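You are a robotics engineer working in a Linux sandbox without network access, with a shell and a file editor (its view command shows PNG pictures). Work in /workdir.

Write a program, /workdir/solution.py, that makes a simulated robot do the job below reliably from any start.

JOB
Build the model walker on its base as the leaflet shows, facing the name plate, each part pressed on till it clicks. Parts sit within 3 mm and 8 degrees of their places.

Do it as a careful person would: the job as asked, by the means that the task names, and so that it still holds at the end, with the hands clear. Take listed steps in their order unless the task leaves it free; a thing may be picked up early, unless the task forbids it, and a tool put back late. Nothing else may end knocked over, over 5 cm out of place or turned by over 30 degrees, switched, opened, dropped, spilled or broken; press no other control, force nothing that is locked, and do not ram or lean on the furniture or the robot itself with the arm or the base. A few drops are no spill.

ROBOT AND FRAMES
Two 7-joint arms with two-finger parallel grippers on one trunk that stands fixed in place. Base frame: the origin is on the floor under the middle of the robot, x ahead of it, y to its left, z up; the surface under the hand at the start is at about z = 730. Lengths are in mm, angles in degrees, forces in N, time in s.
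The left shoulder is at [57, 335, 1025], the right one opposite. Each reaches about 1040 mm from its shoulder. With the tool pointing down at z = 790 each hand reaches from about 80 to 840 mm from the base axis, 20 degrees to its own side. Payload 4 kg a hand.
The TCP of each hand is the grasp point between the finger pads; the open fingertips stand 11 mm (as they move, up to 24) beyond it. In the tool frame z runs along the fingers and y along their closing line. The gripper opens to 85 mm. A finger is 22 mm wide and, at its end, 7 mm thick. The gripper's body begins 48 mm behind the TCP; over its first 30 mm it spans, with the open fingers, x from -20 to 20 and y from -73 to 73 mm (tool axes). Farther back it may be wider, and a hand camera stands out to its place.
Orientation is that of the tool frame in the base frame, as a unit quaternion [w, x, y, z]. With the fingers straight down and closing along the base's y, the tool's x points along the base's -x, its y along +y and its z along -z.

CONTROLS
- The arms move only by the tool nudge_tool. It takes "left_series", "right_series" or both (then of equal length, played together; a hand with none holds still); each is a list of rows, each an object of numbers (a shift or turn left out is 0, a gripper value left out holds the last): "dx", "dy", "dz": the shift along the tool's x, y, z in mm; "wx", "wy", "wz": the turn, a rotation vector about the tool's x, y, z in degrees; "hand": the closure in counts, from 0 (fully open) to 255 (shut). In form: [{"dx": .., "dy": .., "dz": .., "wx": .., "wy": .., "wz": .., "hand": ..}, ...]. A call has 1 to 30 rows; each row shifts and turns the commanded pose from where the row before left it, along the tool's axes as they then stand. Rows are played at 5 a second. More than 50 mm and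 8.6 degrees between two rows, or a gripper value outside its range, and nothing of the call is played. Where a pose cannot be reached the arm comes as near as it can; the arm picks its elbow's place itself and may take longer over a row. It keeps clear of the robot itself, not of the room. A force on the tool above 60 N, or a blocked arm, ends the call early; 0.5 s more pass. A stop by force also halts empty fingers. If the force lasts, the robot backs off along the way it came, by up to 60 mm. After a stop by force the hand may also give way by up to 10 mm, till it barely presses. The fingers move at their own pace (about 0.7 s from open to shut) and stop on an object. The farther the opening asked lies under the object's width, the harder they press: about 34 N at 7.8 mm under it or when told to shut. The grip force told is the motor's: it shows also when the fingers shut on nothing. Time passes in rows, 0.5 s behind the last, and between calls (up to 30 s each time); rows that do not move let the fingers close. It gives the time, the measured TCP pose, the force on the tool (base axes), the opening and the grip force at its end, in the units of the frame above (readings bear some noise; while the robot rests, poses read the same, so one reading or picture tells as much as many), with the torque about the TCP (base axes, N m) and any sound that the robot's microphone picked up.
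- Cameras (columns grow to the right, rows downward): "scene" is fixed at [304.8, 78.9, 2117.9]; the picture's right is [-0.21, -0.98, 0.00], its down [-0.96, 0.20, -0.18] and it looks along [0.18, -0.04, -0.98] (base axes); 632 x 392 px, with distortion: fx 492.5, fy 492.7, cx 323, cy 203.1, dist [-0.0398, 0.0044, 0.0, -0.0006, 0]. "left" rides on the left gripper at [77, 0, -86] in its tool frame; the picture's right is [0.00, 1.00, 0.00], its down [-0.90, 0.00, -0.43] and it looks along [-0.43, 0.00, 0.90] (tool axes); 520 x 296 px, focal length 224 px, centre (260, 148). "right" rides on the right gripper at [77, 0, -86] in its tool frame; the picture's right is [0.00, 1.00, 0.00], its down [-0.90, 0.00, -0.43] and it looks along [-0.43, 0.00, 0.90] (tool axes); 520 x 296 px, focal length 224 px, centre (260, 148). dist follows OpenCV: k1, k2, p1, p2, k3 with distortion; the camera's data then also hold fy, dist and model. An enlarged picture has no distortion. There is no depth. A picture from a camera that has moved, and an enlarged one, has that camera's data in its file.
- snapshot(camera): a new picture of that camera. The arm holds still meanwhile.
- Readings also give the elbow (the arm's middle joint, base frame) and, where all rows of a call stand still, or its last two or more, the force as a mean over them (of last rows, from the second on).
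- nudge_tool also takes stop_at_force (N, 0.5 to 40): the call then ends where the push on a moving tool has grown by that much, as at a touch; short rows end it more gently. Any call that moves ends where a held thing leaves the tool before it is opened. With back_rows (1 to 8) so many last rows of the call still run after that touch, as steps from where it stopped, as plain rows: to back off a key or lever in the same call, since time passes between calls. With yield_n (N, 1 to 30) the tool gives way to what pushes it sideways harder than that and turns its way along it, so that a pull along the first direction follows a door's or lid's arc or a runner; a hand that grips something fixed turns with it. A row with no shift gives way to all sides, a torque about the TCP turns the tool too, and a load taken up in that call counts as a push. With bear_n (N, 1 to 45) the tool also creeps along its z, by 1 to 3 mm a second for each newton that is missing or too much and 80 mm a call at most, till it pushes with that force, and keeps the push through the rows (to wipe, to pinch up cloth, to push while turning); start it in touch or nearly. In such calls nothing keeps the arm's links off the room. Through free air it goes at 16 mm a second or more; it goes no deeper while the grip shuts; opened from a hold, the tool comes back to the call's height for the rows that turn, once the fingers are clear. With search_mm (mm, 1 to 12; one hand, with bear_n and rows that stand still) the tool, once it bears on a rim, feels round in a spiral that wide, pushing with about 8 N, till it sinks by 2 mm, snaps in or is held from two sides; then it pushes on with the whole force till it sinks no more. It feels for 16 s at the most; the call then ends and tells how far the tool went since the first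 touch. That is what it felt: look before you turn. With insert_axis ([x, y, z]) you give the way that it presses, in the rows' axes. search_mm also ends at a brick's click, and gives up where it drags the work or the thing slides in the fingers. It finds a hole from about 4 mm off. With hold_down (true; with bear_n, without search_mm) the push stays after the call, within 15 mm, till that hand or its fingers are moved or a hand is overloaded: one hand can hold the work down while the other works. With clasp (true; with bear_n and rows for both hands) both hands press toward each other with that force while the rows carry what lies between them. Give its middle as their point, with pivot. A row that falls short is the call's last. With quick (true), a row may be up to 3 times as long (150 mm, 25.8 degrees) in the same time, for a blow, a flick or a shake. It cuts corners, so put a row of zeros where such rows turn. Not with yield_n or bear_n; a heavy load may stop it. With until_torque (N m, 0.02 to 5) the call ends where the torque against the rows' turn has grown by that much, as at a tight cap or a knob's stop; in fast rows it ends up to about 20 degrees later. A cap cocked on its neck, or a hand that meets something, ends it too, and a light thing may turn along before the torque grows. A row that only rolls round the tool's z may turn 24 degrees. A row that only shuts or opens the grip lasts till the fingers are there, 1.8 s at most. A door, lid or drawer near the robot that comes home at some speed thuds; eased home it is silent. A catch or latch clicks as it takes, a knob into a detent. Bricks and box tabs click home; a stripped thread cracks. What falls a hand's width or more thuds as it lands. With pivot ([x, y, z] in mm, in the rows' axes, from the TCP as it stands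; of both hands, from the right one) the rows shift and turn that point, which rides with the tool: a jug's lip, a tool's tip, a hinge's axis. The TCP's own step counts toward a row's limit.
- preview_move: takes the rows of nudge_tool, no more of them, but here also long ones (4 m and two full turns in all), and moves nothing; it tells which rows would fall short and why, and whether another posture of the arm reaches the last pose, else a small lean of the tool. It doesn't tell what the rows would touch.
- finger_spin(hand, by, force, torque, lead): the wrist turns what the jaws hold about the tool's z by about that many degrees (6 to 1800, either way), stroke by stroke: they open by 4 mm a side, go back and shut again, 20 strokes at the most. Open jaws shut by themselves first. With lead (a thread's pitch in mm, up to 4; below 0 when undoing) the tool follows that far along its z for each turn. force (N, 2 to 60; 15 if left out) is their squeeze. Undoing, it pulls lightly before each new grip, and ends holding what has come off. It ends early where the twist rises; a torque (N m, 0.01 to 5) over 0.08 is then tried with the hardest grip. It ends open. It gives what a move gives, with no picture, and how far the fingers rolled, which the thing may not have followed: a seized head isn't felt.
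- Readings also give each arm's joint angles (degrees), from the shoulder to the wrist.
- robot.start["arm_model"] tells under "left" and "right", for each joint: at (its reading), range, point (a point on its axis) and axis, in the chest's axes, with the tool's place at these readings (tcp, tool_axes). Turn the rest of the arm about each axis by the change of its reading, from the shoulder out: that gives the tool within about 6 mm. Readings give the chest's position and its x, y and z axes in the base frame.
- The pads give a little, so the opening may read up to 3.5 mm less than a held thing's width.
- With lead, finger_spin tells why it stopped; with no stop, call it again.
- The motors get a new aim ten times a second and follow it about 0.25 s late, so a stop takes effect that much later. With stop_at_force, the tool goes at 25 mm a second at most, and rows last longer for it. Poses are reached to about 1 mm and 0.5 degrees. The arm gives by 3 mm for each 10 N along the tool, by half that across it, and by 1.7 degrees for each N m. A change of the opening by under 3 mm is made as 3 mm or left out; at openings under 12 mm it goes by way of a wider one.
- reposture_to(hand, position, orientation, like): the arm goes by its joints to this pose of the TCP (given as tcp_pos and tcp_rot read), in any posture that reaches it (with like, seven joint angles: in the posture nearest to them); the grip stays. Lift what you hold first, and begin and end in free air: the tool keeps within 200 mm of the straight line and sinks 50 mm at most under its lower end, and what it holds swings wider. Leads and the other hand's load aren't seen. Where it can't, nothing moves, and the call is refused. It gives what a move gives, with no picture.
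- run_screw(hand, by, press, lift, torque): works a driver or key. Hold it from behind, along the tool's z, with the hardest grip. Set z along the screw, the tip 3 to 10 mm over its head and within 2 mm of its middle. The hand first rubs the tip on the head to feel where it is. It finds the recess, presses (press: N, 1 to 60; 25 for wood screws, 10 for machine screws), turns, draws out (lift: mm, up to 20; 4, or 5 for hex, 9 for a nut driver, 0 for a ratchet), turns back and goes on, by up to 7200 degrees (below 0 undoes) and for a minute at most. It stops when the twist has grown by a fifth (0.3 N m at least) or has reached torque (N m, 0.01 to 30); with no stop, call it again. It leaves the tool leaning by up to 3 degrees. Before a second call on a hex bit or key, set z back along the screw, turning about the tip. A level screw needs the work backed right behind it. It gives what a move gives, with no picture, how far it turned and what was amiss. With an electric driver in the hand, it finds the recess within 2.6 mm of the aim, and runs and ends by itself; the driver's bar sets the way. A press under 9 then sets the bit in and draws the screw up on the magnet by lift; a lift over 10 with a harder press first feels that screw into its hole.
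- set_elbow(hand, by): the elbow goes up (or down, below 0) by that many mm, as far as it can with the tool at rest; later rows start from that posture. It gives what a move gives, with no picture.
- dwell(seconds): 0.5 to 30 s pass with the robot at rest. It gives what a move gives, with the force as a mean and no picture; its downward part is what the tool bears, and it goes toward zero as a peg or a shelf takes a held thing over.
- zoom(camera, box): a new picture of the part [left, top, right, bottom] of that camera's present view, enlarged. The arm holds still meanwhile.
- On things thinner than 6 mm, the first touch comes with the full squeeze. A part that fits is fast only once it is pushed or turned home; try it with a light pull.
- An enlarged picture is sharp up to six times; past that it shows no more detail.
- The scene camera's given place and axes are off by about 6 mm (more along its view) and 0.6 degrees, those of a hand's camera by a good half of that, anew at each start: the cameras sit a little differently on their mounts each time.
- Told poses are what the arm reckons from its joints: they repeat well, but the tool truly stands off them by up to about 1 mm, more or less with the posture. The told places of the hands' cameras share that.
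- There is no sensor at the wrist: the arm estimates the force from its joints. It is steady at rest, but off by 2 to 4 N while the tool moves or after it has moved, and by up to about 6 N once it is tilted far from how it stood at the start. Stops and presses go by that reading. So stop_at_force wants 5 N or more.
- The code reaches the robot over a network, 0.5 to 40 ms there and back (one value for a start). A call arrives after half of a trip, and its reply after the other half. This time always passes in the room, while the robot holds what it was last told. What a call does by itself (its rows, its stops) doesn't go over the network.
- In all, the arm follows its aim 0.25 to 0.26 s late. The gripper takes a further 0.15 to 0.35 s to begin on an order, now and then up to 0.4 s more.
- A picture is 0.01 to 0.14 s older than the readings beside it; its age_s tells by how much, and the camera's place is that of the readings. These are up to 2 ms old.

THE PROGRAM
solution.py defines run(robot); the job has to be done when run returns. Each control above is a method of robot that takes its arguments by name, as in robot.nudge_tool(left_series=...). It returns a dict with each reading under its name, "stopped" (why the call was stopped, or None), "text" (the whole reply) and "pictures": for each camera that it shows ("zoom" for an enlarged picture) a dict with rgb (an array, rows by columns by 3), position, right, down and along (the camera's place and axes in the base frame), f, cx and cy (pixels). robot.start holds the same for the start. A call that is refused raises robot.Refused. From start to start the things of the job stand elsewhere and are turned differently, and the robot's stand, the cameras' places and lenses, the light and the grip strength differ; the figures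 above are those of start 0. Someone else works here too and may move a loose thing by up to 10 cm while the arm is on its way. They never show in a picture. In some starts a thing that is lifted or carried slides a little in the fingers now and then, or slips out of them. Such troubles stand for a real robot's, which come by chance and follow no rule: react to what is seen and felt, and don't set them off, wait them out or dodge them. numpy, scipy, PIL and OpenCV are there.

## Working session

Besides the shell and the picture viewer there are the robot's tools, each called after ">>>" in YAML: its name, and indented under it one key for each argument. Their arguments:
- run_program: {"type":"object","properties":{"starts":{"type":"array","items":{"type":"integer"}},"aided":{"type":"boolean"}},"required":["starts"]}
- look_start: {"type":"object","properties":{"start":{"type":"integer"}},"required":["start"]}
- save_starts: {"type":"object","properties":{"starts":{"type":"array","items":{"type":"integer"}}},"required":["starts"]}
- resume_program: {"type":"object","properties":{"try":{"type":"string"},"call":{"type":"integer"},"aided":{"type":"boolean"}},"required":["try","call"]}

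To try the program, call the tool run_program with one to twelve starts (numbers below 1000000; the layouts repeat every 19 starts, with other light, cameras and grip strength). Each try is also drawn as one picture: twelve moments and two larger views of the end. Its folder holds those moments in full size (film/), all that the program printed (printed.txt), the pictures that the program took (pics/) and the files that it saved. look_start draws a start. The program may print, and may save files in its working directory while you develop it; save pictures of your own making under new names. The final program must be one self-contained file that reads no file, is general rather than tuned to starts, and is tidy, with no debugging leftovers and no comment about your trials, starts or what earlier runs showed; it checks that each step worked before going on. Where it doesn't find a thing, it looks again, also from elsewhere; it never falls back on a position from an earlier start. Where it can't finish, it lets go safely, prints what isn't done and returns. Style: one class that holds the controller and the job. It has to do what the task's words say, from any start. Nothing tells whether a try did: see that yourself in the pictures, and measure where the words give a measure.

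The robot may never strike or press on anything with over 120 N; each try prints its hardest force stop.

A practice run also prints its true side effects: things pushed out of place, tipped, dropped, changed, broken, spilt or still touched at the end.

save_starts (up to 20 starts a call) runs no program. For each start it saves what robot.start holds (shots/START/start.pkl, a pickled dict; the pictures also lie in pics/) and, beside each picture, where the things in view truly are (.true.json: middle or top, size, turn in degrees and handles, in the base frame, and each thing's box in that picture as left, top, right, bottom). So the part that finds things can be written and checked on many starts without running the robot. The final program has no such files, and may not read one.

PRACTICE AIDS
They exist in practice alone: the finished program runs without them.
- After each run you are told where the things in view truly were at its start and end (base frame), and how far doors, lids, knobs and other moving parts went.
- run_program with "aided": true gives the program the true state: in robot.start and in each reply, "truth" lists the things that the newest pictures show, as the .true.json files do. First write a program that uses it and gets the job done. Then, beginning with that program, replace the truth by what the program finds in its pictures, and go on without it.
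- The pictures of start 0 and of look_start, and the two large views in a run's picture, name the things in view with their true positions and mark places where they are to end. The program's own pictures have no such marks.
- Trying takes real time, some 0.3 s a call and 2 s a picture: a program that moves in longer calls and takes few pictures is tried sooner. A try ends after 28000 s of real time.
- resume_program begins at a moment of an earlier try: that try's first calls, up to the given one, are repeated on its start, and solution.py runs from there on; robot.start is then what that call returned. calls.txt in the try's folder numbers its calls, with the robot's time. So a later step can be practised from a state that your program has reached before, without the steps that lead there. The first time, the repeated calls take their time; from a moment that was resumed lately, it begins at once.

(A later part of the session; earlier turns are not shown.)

View /tmp/m.png

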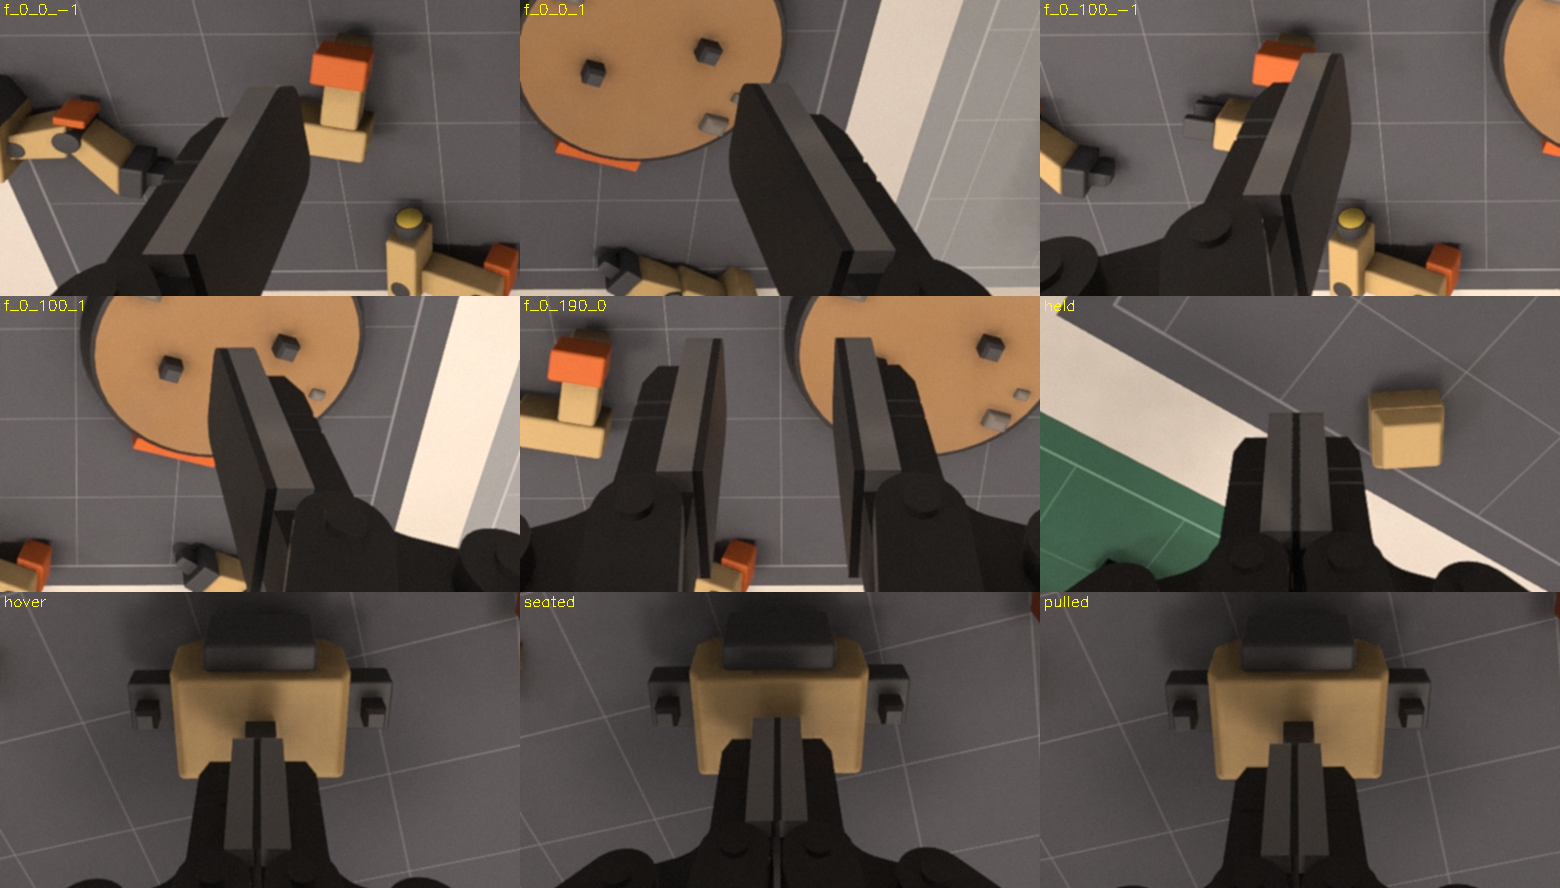

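```bash
cd /workdir; ls; ls dev runs; wc -l dev/*.py; cat dev/lib0.py; cat dev/kin0.py
```

```text
dev
pics
runs
shots
solution.py
start0
dev:
cad.py
cadstate.pkl
e1.py
e2.py
e3.py
e4.py
e5.py
fitcad.py
kin0.py
lib0.py
mont.py
vis0.py

runs:
002_start0
003_start0
004_start0
005_start3
006_start3
007_start3
008_start3
   52 dev/cad.py
   12 dev/e1.py
   18 dev/e2.py
   25 dev/e3.py
   26 dev/e4.py
   28 dev/e5.py
   62 dev/fitcad.py
   51 dev/kin0.py
   54 dev/lib0.py
   10 dev/mont.py
   89 dev/vis0.py
  427 total
import numpy as np, pickle, cv2
from scipy.spatial.transform import Rotation as Rot
def Rq(q): return Rot.from_quat([q[1],q[2],q[3],q[0]]).as_matrix()
def qR(R):
    q=Rot.from_matrix(R).as_quat(); return [float(q[3]),float(q[0]),float(q[1]),float(q[2])]
def Rz(a): return Rot.from_euler('z',a,degrees=True).as_matrix()
def Ry(a): return Rot.from_euler('y',a,degrees=True).as_matrix()
def Rx(a): return Rot.from_euler('x',a,degrees=True).as_matrix()
DOWN=np.diag([-1.,1,-1])
CAMP=np.array([77.,0,-86]); CAMA=np.array([-0.4286,0,0.9035])
class B:
    def __init__(s,robot):
        s.r=robot; s.last=robot.start; s.n=0
    def pose(s,h): return np.array(s.last[h+'_tcp_pos']),Rq(s.last[h+'_tcp_rot'])
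    def rows(s,p0,R0,p1,R1,step=45,turn=8,hand=None):
        rv=Rot.from_matrix(R0.T@R1).as_rotvec(degrees=True)
        n=int(max(1,np.ceil(np.linalg.norm(p1-p0)/step),np.ceil(np.linalg.norm(rv)/turn)))
        out=[];R=R0
        for i in range(n):
            d=R.T@(p1-p0)/n
            out.append(dict(dx=d[0],dy=d[1],dz=d[2],wx=rv[0]/n,wy=rv[1]/n,wz=rv[2]/n))
            R=R@Rot.from_rotvec(rv/n,degrees=True).as_matrix()
        out=[{k:float(v) for k,v in r.items()} for r in out]
        if hand is not None: out[0]['hand']=hand
        return out
    def nudge(s,h,rows,**kw):
        for i in range(0,len(rows),30):
            s.last=s.r.nudge_tool(**{h+'_series':rows[i:i+30]},**kw)
            if s.last['stopped']: print('STOP',s.last['stopped']); break
        return s.last
    def go(s,h,p,R,**kw):
        p0,R0=s.pose(h); p=np.array(p,float)
        k2={k:kw.pop(k) for k in ('step','turn','hand') if k in kw}
        s.nudge(h,s.rows(p0,R0,p,R,**k2),**kw)
        p0,R0=s.pose(h)
        print('go',h,p.round(1),'err',(p0-p).round(1),np.degrees(Rot.from_matrix(R0.T@R).magnitude()).round(2),s.last[h+'_joint angles'],s.last[h+'_wrist_force'])
    def camgo(s,h,target,R,dist):
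        p=np.array(target)-R@CAMA*dist-R@CAMP
        s.go(h,p,R)
    def look(s,cam,pt,size,name=None):
        "zoom on pt, size mm wide"
        if cam=='scene':
            c=s.r.start['pictures']['scene']; pos,ri,do,al=c['position'],c['right'],c['down'],c['along']; f,cx,cy=c['f'],c['cx'],c['cy'];W,H=632,392
        else:
            p,R=s.pose(cam); pos=p+R@CAMP; al=R@CAMA; ri=R[:,1]; do=np.cross(al,ri); f,cx,cy=223.9,260,148;W,H=520,296
        d=np.array(pt)-pos; z=d@al; u=cx+f*(d@ri)/z; v=cy+f*(d@do)/z
        w=min(W/2,f*size/z/2); hh=w*H/W
        u=np.clip(u,w,W-w); v=np.clip(v,hh,H-hh)
        r=s.r.zoom(camera=cam,box=[int(round(x)) for x in (u-w,v-hh,u+w,v+hh)])
        pic=r['pictures']['zoom']; s.n+=1
        if name:
            pickle.dump(dict(pic=pic,read={k:v for k,v in s.last.items() if k not in('pictures',)},truth=r.get('truth')),open(name+'.pkl','wb'))
            cv2.imwrite(name+'.png',pic['rgb'][...,::-1])
        return pic
SIGN={'left':np.array([-1,1,1,1,1,1,1.]),'right':np.array([1,1,-1,1,-1,1,-1.])}
LIM=np.array([[-175,175],[-126,126],[-175,175],[2,145],[-175,175],[-117,117],[-175,175.]])
def rz(a):
    c,s=np.cos(a),np.sin(a); R=np.zeros(np.shape(a)+(3,3)); R[...,0,0]=c;R[...,0,1]=-s;R[...,1,0]=s;R[...,1,1]=c;R[...,2,2]=1; return R
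def ry(a):
    c,s=np.cos(a),np.sin(a); R=np.zeros(np.shape(a)+(3,3)); R[...,0,0]=c;R[...,0,2]=s;R[...,2,0]=-s;R[...,2,2]=c;R[...,1,1]=1; return R
def fk(h,q):
    sg=1 if h=='left' else -1
    a=np.radians(q*SIGN[h])
    steps=[[0,5.4*sg,128.4],[0,6.4*sg,210.4],[0,-6.4*sg,210.4],[0,-6.4*sg,208.4],[0,-.2*sg,105.9],[0,-.2*sg,167.5],[0,0,142.]]
    p=np.zeros(a.shape[:-1]+(3,))+[60,330*sg,896.4]; R=np.eye(3); P=[]
    for j in range(7):
        P.append(p); R=R@(ry if j%2 else rz)(a[...,j]); p=p+R@np.array(steps[j])
    return p,R*[-1,-1,1],np.stack(P,-2)
def ik(h,p,R,n=36):
    sg=1 if h=='left' else -1
    S=np.array([60,330*sg,1024.8]); W=p-R[:,2]*309.5; L1,L2=420.8,314.3
    psi=np.radians(np.linspace(-150,150,n)); Wt=np.tile(W,(n,1))
    for it in range(4):
        d=Wt-S; D=np.linalg.norm(d,axis=1)[:,None]; u=d/D
        ok=D[:,0]<L1+L2-0.5; D=np.minimum(D,L1+L2-.5)
        up=np.array([0,0,1.])-u*u[:,2:]; up/=np.linalg.norm(up,axis=1)[:,None]; sd=np.cross(u,up)*-sg
        al=(L1**2-L2**2+D**2)/2/D; E=u*al+np.sqrt(np.maximum(L1**2-al**2,0))*(up*np.cos(psi)[:,None]+sd*np.sin(psi)[:,None])
        q1=np.arctan2(E[:,1],E[:,0]); q2=np.arccos(E[:,2]/L1); R2=rz(q1)@ry(q2)
        f=np.einsum('nji,nj->ni',R2,u*D-E); q3=np.arctan2(f[:,1],f[:,0]); q4=np.arccos(np.clip(f[:,2]/L2,-1,1))
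        M=np.swapaxes(R2@rz(q3)@ry(q4),1,2)@(R*[-1,-1,1])
        q=np.degrees(np.stack([q1,q2,q3,q4,np.arctan2(M[:,1,2],M[:,0,2]),np.arccos(np.clip(M[:,2,2],-1,1)),np.arctan2(M[:,2,1],-M[:,2,0])],1))
        Wt=Wt+(p-fk(h,q*SIGN[h])[0])
    q2=q.copy(); q2[:,4]+=180;q2[:,5]*=-1;q2[:,6]+=180
    q=(np.vstack([q,q2])*SIGN[h]+180)%360-180; ok=np.r_[ok,ok]
    mg=np.minimum(q-LIM[:,0],LIM[:,1]-q).min(1)
    return q[ok],mg[ok],np.degrees(np.r_[psi,psi])[ok]
HANDPTS=np.array([[x,y,z] for x in(-11,11) for y,z in((50,12),(-50,12),(73,-48),(-73,-48))]+[[100,y,z] for y in(-22,22) for z in(-80,-110)]+[[x,y,z] for x in(-45,45) for y in(-45,45) for z in(-150,-300)],float)
def safe(p,R):
    P=HANDPTS@R.T+p
    return (P[:,2]>790).all() and (P[:,0]<850+0.3*(P[:,2]-730)).all() and ((P[:,1]<300)|(P[:,2]>900)).all()
def best(h,p,R,q0):
    q,mg,psi=ik(h,p,R)
    if not len(q): return None
    el=fk(h,q)[2][:,3]
    c=np.abs(q-q0).sum(1)*0.1+np.abs(psi-35)*0.3+np.maximum(0,25-mg)*2+(mg<4)*1e4+(el[:,2]<900)*1e4
    i=c.argmin()
    return q[i] if c[i]<1e4 else None
def rep(b,h,p,R):
    q=best(h,p,R,np.array(b.last[h+'_joint angles']))
    if q is None: return False
    try: b.last=b.r.reposture_to(hand=h,position=[float(x) for x in p],orientation=qR(R),like=[float(x) for x in q])
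    except b.r.Refused as e:
        print('refused',e); return False
    print('rep',h,round(b.last['time_s'],1),(b.pose(h)[0]-p).round(1),(np.array(b.last[h+'_joint angles'])-q).round(0),b.last['stopped'])
    return True
```

```bash
cd /workdir; cat dev/vis0.py; cat dev/cad.py; cat dev/fitcad.py
```

```text
import numpy as np, cv2, pickle, glob
from types import SimpleNamespace as NS
from scipy.spatial.transform import Rotation as Rot
np.set_printoptions(precision=2,suppress=True,linewidth=160)
def unit(v): return v/(np.linalg.norm(v,axis=-1,keepdims=True)+1e-12)
def frame(p=(0,0,0),R=np.eye(3)):
    T=np.eye(4); T[:3,:3]=R; T[:3,3]=p; return T
def turn(ax,a): return frame(R=Rot.from_euler(ax,a,degrees=True).as_matrix())
def twist(x): return frame(x[:3],Rot.from_rotvec(x[3:],degrees=True).as_matrix())
inv=np.linalg.inv
def apply(T,P): return P@T[:3,:3].T+T[:3,3]
BACK,TAN,ORANGE,DARK,TEAL,SOIL,YELLOW,BLACK,STONE,HOLE=range(10)
COL=np.array([[82,82,82],[190,158,100],[190,85,36],[55,55,55],[25,110,135],[172,128,80],[160,135,30],[25,25,25],[115,112,105],[70,55,30]],float)
def solid(col,rings,r=0.):
    V=np.array(rings,float); m,k,_=V.shape; V=V.reshape(-1,3)
    F=[[a*k+i,a*k+(i+1)%k,(a+1)*k+(i+1)%k,(a+1)*k+i] for a in range(m-1) for i in range(k)]+[list(range(k)),list(range((m-1)*k,m*k))]
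    N=np.array([unit(np.cross(V[f[len(f)//2]]-V[f[0]],V[f[-(len(f)//4)]]-V[f[len(f)//4]])) for f in F]); C=np.array([V[f].mean(0) for f in F])
    N*=np.sign(((C-V.mean(0))*N).sum(1))[:,None]
    E={}
    for n,f in enumerate(F):
        for a,b in zip(f,f[1:]+f[:1]): E.setdefault((min(a,b),max(a,b)),[]).append(n)
    return NS(col=col,V=V,F=F,N=N,D=(N*C).sum(1),E=np.array([list(e)+f for e,f in E.items()]),r=r)
def loft(col,*levels,r=0.):
    return solid(col,[[[x+a*w/2,y+b*d/2,z] for a,b in((-1,-1),(1,-1),(1,1),(-1,1))] for z,x,y,w,d in levels],r)
def box(col,x0,x1,y0,y1,z0,z1,r=0.):
    return loft(col,*[(z,(x0+x1)/2,(y0+y1)/2,x1-x0,y1-y0) for z in(z0,z1)],r=r)
def drum(col,axis,u,v,*levels,n=16):
    a=np.arange(n)*2*np.pi/n
    return solid(col,[np.roll(np.c_[u+r*np.cos(a),v+r*np.sin(a),np.full(n,h)],axis+1,1) for h,r in levels])
def shape(solids,counts=None,gap=1.5):
    P=[];Dr=[];N1=[];N2=[];r=[];S=[];cn=[]
    for si,s in enumerate(solids):
        A,Bv=s.V[s.E[:,0]],s.V[s.E[:,1]]
        c=np.maximum(1,((np.linalg.norm(Bv-A,axis=1)-2*s.r)/gap).astype(int)) if counts is None else counts[si]; cn.append(c)
        e=np.repeat(np.arange(len(c)),c); t=np.concatenate([(np.arange(k)+1)/(k+1) for k in c])
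        P.append(A[e]+(Bv-A)[e]*t[:,None]);Dr.append(unit(Bv-A)[e]);N1.append(s.N[s.E[e,2]]);N2.append(s.N[s.E[e,3]]);r.append(np.full(len(e),s.r));S.append(np.full(len(e),si))
    P,Dr,N1,N2,r,S=map(np.concatenate,(P,Dr,N1,N2,r,S))
    cs=(N1*N2).sum(1)
    return NS(solids=solids,core=P-(r/(1+cs))[:,None]*(N1+N2),dir=Dr,N1=N1,N2=N2,r=r,own=S,sharp=cs<0.9,counts=cn,V=np.vstack([s.V for s in solids]))
def cast(solids,o,d,shrink=0.):
    "depth and colour of first hit"
    depth=np.full(len(d),np.inf); col=np.zeros(len(d),int)
    for s in solids:
        den=d@s.N.T; num=s.D-shrink-s.N@o
        with np.errstate(divide='ignore',invalid='ignore'): t=num/den
        t0=np.where(den<0,t,-np.inf).max(1); t1=np.where(den>0,t,np.inf).min(1)
        hit=(t0<t1)&(t0>0)&(t0<depth); depth[hit]=t0[hit]; col[hit]=s.col
    return depth,col
def project(K,P): return P[:,:2]/P[:,2:]*K[0]+K[1:]
def edgepts(sh,o,idx=slice(None)):
    core,dr,N1,N2,r=sh.core[idx],sh.dir[idx],sh.N1[idx],sh.N2[idx],sh.r[idx]
    v=core-o; f1=(v*N1).sum(1)<0; f2=(v*N2).sum(1)<0
    m=unit(np.cross(v,dr)); m*=np.sign((m*(N1+N2)).sum(1))[:,None]
    sil=f1^f2
    return core+r[:,None]*np.where(sil[:,None],m,unit(N1+N2)),m,sil,f1&f2
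OPP=np.array([[.35/3]*3,[.7,0,-.7],[.4,-.8,.4]])
def prep(rgb):
    x=rgb.astype(np.float32); ch=x/(x.sum(2,keepdims=True)+1); l=x.mean(2)
    m=(ch.max(2)-ch.min(2)<0.09)&(l>45)&(l<130)
    g=np.median(x[m],0) if m.sum()>500 else np.ones(3)
    return cv2.GaussianBlur((x*(g.mean()/g))@OPP.T,(0,0),0.8).astype(np.float32)
def match(sh,M,K,img,reach,others=()):
    "M: part->camera"
    o=inv(M)[:3,3]; P,m,sil,cr=edgepts(sh,o)
    idx=np.nonzero(sil|(cr&sh.sharp))[0]; P,m=P[idx],m[idx]
    Pc=apply(M,P); uv=project(K,Pc); n=unit(project(K,apply(M,P+.1*m))-uv)
    t=unit(project(K,apply(M,P+.1*sh.dir[idx]))-uv); n=unit(n-t*(n*t).sum(1)[:,None])
    H,W=img.shape[:2]
    dist=np.linalg.norm(P-o,axis=1); d=(P-o)/dist[:,None]
    ok=(uv[:,0]>4)&(uv[:,0]<W-5)&(uv[:,1]>4)&(uv[:,1]<H-5)&(cast(sh.solids,o,d,0.3)[0]>dist-0.5)
    idx,P,m,uv,n,t,dist=[a[ok] for a in(idx,P,m,uv,n,t,dist)]
    ca,cb=[cast(sh.solids,o,unit(P+s*m-o))[1] for s in(-.8,.8)]
    u=(COL[cb]-COL[ca])@OPP.T; chroma=np.linalg.norm(u[:,1:],axis=1)>15; u=unit(u)
    px=K[0]/dist.mean(); R=int(max(3,reach*px)); s=np.arange(-R-1,R+2)
    prof=0
    for a in(-1.5,0,1.5):
        g=(uv+a*t)[:,None]+n[:,None]*s[None,:,None]
        prof=prof+cv2.remap(img,g[...,0].astype(np.float32),g[...,1].astype(np.float32),cv2.INTER_LINEAR,borderMode=cv2.BORDER_REPLICATE)/3
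    G=(prof[:,2:]-prof[:,:-2])/2
    resp=np.where(chroma[:,None],np.einsum('nsc,nc->ns',G,u),np.abs(G[...,0])*2)
    peak=(resp[:,1:-1]>=resp[:,2:])&(resp[:,1:-1]>resp[:,:-2])
    sc=np.where(peak,resp[:,1:-1],0)*np.exp(-.5*(s[2:-2]/R*1.3)**2); k=sc.argmax(1)+1; i=np.arange(len(k))
    a,b,c=resp[i,k-1],resp[i,k],resp[i,k+1]; off=s[1:-1][k]+np.clip(.5*(a-c)/(a-2*b+c-1e-9),-.5,.5)
    w=np.where(chroma,np.clip((b-1)/4,0,1),np.clip((b-.6)/2.5,0,1)*np.where(ca==cb,.35,.6))*(sc.max(1)>0)
    keep=w>0
    return NS(idx=idx[keep],uv=(uv+n*off[:,None])[keep],n=n[keep],w=w[keep],all=uv,px=px,chroma=chroma[keep])
def resid(sh,M,K,mt):
    P=edgepts(sh,inv(M)[:3,3],mt.idx)[0]
    return ((project(K,apply(M,P))-mt.uv)*mt.n).sum(1)/mt.px
from vis0 import *
def peg(x,y,z,w,h,wt,hc): return loft(DARK,(z,x,y,w,w),(z+h-hc,x,y,w,w),(z+h,x,y,wt,wt))
def hole(x,y,z,w): return box(HOLE,x-w/2,x+w/2,y-w/2,y+w/2,z-.02,z+.7)
def leg(p):
    S=[box(TAN,-p.fw/2,p.fw/2,p.f0,p.f1,0,p.fh,p.r),
       solid(DARK,[[[a*p.fw/2,p.f0,z] for a,z in((-1,0),(1,0),(1,p.fh),(-1,p.fh))],[[a*p.tw/2,p.ty,z] for a,z in((-1,0),(1,0),(1,p.th),(-1,p.th))]]),
       loft(TAN,(p.fh,0,p.s0y,p.s0w,p.s0d),(p.kz,p.s1x,p.s1y,p.s1w,p.s1d),r=p.r2),
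       loft(TAN,(p.kz,p.s1x,p.s1y,p.t0w,p.t0d),(p.bz,p.bx,p.by,p.t1w,p.t1d),r=p.r2),
       box(DARK,p.bx-p.bw/2,p.bx+p.bw/2,p.by-p.bd/2,p.by+p.bd/2,p.bz,p.top,p.r),
       peg(p.bx,p.by,p.top,p.pw,p.ph,p.pt,p.pc),
       drum(DARK,0,p.ay,p.az,(-p.aw/2,p.ar),(p.aw/2,p.ar)),
       drum(DARK,0,p.s1y,p.kz2,(p.s1x-p.kw/2,p.kr),(p.s1x+p.kw/2,p.kr)),
       hole(0,0,0,p.hw)]
    if hasattr(p,'o0'): S.append(box(ORANGE,p.ox-p.ow/2,p.ox+p.ow/2,p.o0,p.o1,p.oz0,p.oz1,p.r))
    return S
LEG=dict(fw=24,f0=-12,f1=20,fh=13,r=1,r2=.8,tw=22,ty=-22,th=4,s0y=4,s0w=13,s0d=13,kz=38,s1x=0,s1y=-4,s1w=16,s1d=18,t0w=13,t0d=12,bz=62,bx=2,by=-12,t1w=16,t1d=17,bw=17,bd=18,top=72,pw=8,ph=7,pt=6,pc=1.5,ay=4,az=16,aw=16,ar=4.5,kz2=38,kw=19,kr=6,hw=11)
BENT=dict(LEG,s1y=-6,by=15,s1x=1,o0=-18,o1=-14,ox=1,ow=14,oz0=33,oz1=45)
def arm(p,s,claw):
    # origin: mouth of the socket; s: side of the walker
    S=[box(ORANGE,-p.w0/2,p.w0/2,-p.d0/2,p.d0/2,0,p.h0,p.r),
       loft(TAN,(p.uz0,s*p.ux0,p.uy0,p.uw0,p.ud0),(p.uz1,s*p.ux1,0,p.uw1,p.ud1),r=p.r),
       box(TAN,s*p.fx-p.fw/2,s*p.fx+p.fw/2,p.f0,p.f1,p.fz0,p.fz1,p.r),hole(0,0,0,p.hw)]
    S+=[drum(DARK,0,0,p.d1z,(s*(p.d1x-2),p.d1r),(s*p.d1x,p.d1r)),drum(DARK,0,p.d2y,p.d2z,(s*(p.d2x-2),p.d1r),(s*p.d2x,p.d1r))]
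    if claw: S+=[box(DARK,s*p.fx+a*p.cx-p.cw/2,s*p.fx+a*p.cx+p.cw/2,p.c0,p.f0,p.cz0,p.cz1,.5) for a in(-1,1)]
    else: S+=[drum(DARK,1,p.lz,s*p.fx,(p.l0,p.lr1),(p.f0,p.lr0)),drum(YELLOW,1,p.lz,s*p.fx,(p.l1,p.lr2),(p.l0,p.lr2))]
    return S
ARM=dict(w0=16,d0=20,h0=13,r=1,uz0=-30,ux0=17,uy0=0,uw0=14,ud0=15,uz1=11,ux1=14,uw1=14,ud1=15,fx=17,fw=18,f0=-30,f1=10,fz0=-45,fz1=-30,hw=8,d1z=3,d1x=22,d1r=5.5,d2y=0,d2z=-37.5,d2x=26.3)
MOD=dict(
 bent=(leg,BENT),straight=(leg,LEG),
 claw=(lambda p:arm(p,-1,1),dict(ARM,cx=5,cw=5,c0=-44,cz0=-42,cz1=-33)),
 lamp=(lambda p:arm(p,1,0),dict(ARM,lz=-37.5,l0=-39,l1=-40,lr0=5,lr1=7,lr2=5.5)),
 hip=(lambda p:[box(TAN,-p.w/2,p.w/2,-p.d/2,p.d/2,0,p.h,p.r),box(ORANGE,-p.ow/2,p.ow/2,p.o0,-p.d/2,p.oz0,p.oz1,p.r),peg(0,0,p.h,p.pw,p.ph,p.pt,p.pc)],
      dict(w=62,d=24,h=16,r=1,ow=18,o0=-16,oz0=2,oz1=14,pw=10,ph=9,pt=8,pc=1.5)),
 head=(lambda p:[box(TAN,-p.w/2,p.w/2,-p.d/2,p.d/2,0,p.h,p.r),loft(TAN,(p.h,0,0,p.w,p.d),(p.top,0,p.ty,p.tw,p.td),r=p.r),box(TEAL,-p.ow/2,p.ow/2,p.o0,-p.d/2,p.oz0,p.oz1,.7)],
      dict(w=26,d=26,h=13,r=1,top=21,ty=2,tw=20,td=18,ow=20,o0=-15,oz0=5,oz1=11)),
 torso=(lambda p:[box(DARK,-p.ww/2,p.ww/2,-p.wd/2,p.wd/2,0,p.z0,p.r),
      loft(TAN,(p.z0,0,p.y0,p.w0,p.d0),(p.z1,0,p.y1,p.w1,p.d1),(p.z2,0,p.y1,p.w1,p.d1),(p.z3,0,p.y3,p.w3,p.d3),r=p.r),
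      box(DARK,-p.bw/2,p.bw/2,p.y1+p.d1/2,p.b1,p.bz0,p.bz1,p.r),peg(0,0,p.z3,p.pw,p.ph,p.pt,p.pc),
      box(ORANGE,p.ox0,p.ox1,p.y1-p.d1/2-.05,p.y1-p.d1/2+1,p.oz0,p.oz1)]+
      [box(DARK,*sorted((a*(p.w1/2-1),a*p.lx)),-p.ld/2,p.ld/2,p.lz0,p.lz1,p.r) for a in(-1,1)]+[peg(a*p.sx,0,p.lz1,p.sw,p.sh,p.st,p.pc) for a in(-1,1)],
      dict(ww=34,wd=24,z0=12,r=1,y0=0,w0=42,d0=30,z1=20,y1=-1,w1=49,d1=36,z2=36,z3=43,y3=0,w3=44,d3=30,bw=30,b1=24,bz0=16,bz1=38,pw=8,ph=8,pt=6,pc=1.5,ox0=-21,ox1=3,oz0=22,oz1=34,lx=38,ld=16,lz0=18,lz1=27,sx=32,sw=6,sh=7,st=4.5)),
 base=(lambda p:[drum(BLACK,2,0,0,(0,p.r0),(p.h,p.r1),n=48),drum(SOIL,2,0,0,(p.h-1,p.r2),(p.h2,p.r2),n=48),box(ORANGE,-p.ow/2,p.ow/2,p.o0,p.o1,p.oz0,p.oz1,.5),
      peg(p.x1,p.y1,p.h2,p.pw,p.ph,p.pt,p.pc),peg(p.x2,p.y2,p.h2,p.pw,p.ph,p.pt,p.pc)],
      dict(r0=62,h=14,r1=58,r2=55,h2=14.5,ow=40,o0=-63,o1=-58,oz0=2,oz1=12,x1=-22,y1=-14,x2=22,y2=14,pw=8,ph=8,pt=6,pc=1.5)))
NAMES=dict(zip(['base','bent','straight','hip','torso','claw','lamp','head'],['model base','bent model leg','straight model leg','model hip block','model torso','claw arm','lamp arm','model head']))
def build(k,par,counts=None): return shape(MOD[k][0](NS(**par)),counts)
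def truthpose(t,sh):
    a=t['yaw']+(180 if t['tilt']>90 else 0); T=turn('z',a)@turn('y',-t['tilt'])
    T[:3,3]=np.array(t['centre'])-T[:3,:3]@((sh.V.min(0)+sh.V.max(0))/2); return T
def camof(pic):
    R=np.array([pic['right'],pic['down'],pic['along']]).T; u,_,vt=np.linalg.svd(R)
    return frame(pic['position'],u@vt),np.array([pic['f'],pic['cx']-.5,pic['cy']-.5])
import sys,json,os
from cad import *
RUN='../runs/005_start3'
ST='cadstate.pkl'
st=pickle.load(open(ST,'rb')) if os.path.exists(ST) else dict(par={},pose={},cam=np.zeros(7),dv={})
views={k:[pickle.load(open(f,'rb')) for f in sorted(glob.glob(f'{RUN}/{k}_??.pkl'))] for k in MOD}
truth={t['name']:t for t in json.load(open('../shots/3/pics/000_scene.true.json'))['things']}
for k in MOD:
    st['par'][k]={n:st['par'].get(k,{}).get(n,v) for n,v in MOD[k][1].items()}
    if k not in st['pose']: st['pose'][k]=truthpose(truth[NAMES[k]],build(k,st['par'][k]))
    st['dv'].setdefault(k,np.zeros((len(views[k]),6)))
    for v in views[k]: v['C'],v['K']=camof(v['pic']); v['img']=prep(v['pic']['rgb'])
def MK(k,i,cam,pose,dv):
    v=views[k][i]; K=v['K']*[1+cam[6]/100,1,1]
    return inv(v['C']@twist(cam[:6])@twist(dv))@pose,K
def draw(k,out,sel=None):
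    sh=build(k,st['par'][k]); T=[]
    for i,v in enumerate(views[k]):
        if sel and i not in sel: continue
        M,K=MK(k,i,st['cam'],st['pose'][k],st['dv'][k][i]); mt=match(sh,M,K,v['img'],1)
        im=cv2.resize(v['pic']['rgb'][:,100:420,::-1],None,fx=1.6,fy=1.6,interpolation=cv2.INTER_CUBIC)
        im=(255*(im/255.)**.7).astype(np.uint8)
        for p in mt.all: cv2.circle(im,tuple((((p-[100,0]+.5)*1.6-.5)*16).astype(int)),14,(0,255,0),-1,cv2.LINE_AA,4)
        T.append(im)
    return T
def save_tiles(T,out,c=3):
    while len(T)%c: T.append(T[0]*0)
    cv2.imwrite(out,np.vstack([np.hstack(T[i:i+c]) for i in range(0,len(T),c)]))
FIX=("r","r2x")
def step(keys,reach,shape_sd,cam_free=True,dvsd=(.5,.1)):
    off={};n=7
    for k in keys: off[k]=n; n+=6+len(st['par'][k])+6*len(views[k])
    H=np.zeros((n,n)); g=np.zeros(n); allr=[]
    for k in keys:
        par=st['par'][k]; sh=build(k,par); names=list(par)
        shs=[build(k,dict(par,**{m:par[m]+.01}),sh.counts) for m in names] if shape_sd else []
        o=off[k]; rk=[]
        for i,v in enumerate(views[k]):
            a=(st['cam'],st['pose'][k],st['dv'][k][i]); M,K=MK(k,i,*a); mt=match(sh,M,K,v['img'],reach)
            r=resid(sh,M,K,mt); J=np.zeros((len(r),n)); e=np.eye(7)*.01
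            for j in range(7): J[:,j]=(resid(sh,*MK(k,i,a[0]+e[j],a[1],a[2]),mt)-r)*100
            for j in range(6):
                J[:,o+j]=(resid(sh,*MK(k,i,a[0],a[1]@twist(e[j,:6]),a[2]),mt)-r)*100
                J[:,o+6+len(names)+6*i+j]=(resid(sh,*MK(k,i,a[0],a[1],a[2]+e[j,:6]),mt)-r)*100
            for j,s in enumerate(shs): J[:,o+6+j]=np.clip((resid(s,M,K,mt)-r)*100,-3,3)
            w=mt.w/(1+(r/(reach*.25))**2)/max(.3,reach*.4)**2; H+=J.T@(J*w[:,None]); g+=J.T@(w*r); rk.append(r[mt.chroma])
        for j,m in enumerate(names):
            sd=(shape_sd or 1e-3) if m not in FIX else 1e-3; H[o+6+j,o+6+j]+=1/sd**2+1; g[o+6+j]+=(par[m]-MOD[k][1][m])/sd**2
        s=o+6+len(names); pr=np.tile([1/dvsd[0]**2]*3+[1/dvsd[1]**2]*3,len(views[k])); ii=np.arange(s,s+len(pr)); H[ii,ii]+=pr; g[ii]+=pr*st['dv'][k].ravel()
        allr.append(np.median(np.abs(np.concatenate(rk))))
    pr=np.array([1/9]*3+[4]*3+[1e6])*(1 if cam_free else 1e6); H[range(7),range(7)]+=pr; g[:7]+=pr*st['cam']*cam_free
    x=-np.linalg.solve(H+1e-6*np.eye(n),g); st['cam']=st['cam']+x[:7]
    for k in keys:
        o=off[k]; st['pose'][k]=st['pose'][k]@twist(x[o:o+6]); L=len(st['par'][k])
        for j,m in enumerate(st['par'][k]): st['par'][k][m]+=x[o+6+j]*(shape_sd>0)
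        st['dv'][k]+=x[o+6+L:o+6+L+6*len(views[k])].reshape(-1,6)
    print(reach,st['cam'],np.array(allr)); pickle.dump(st,open(ST,'wb'))
def show(keys):
    for k in keys:
        sh=build(k,st['par'][k]); print(k,'size',np.ptp(sh.V,axis=0),'centre',apply(st['pose'][k],(sh.V.min(0)+sh.V.max(0))/2),'low',apply(st['pose'][k],sh.V)[:,2].min().round(2),'up',st['pose'][k][2,:3],'dv',st['dv'][k].std(0))
        print('   ',' '.join(f'{m}={v:.2f}' for m,v in st['par'][k].items()))
if __name__=='__main__': exec(sys.argv[1])
```

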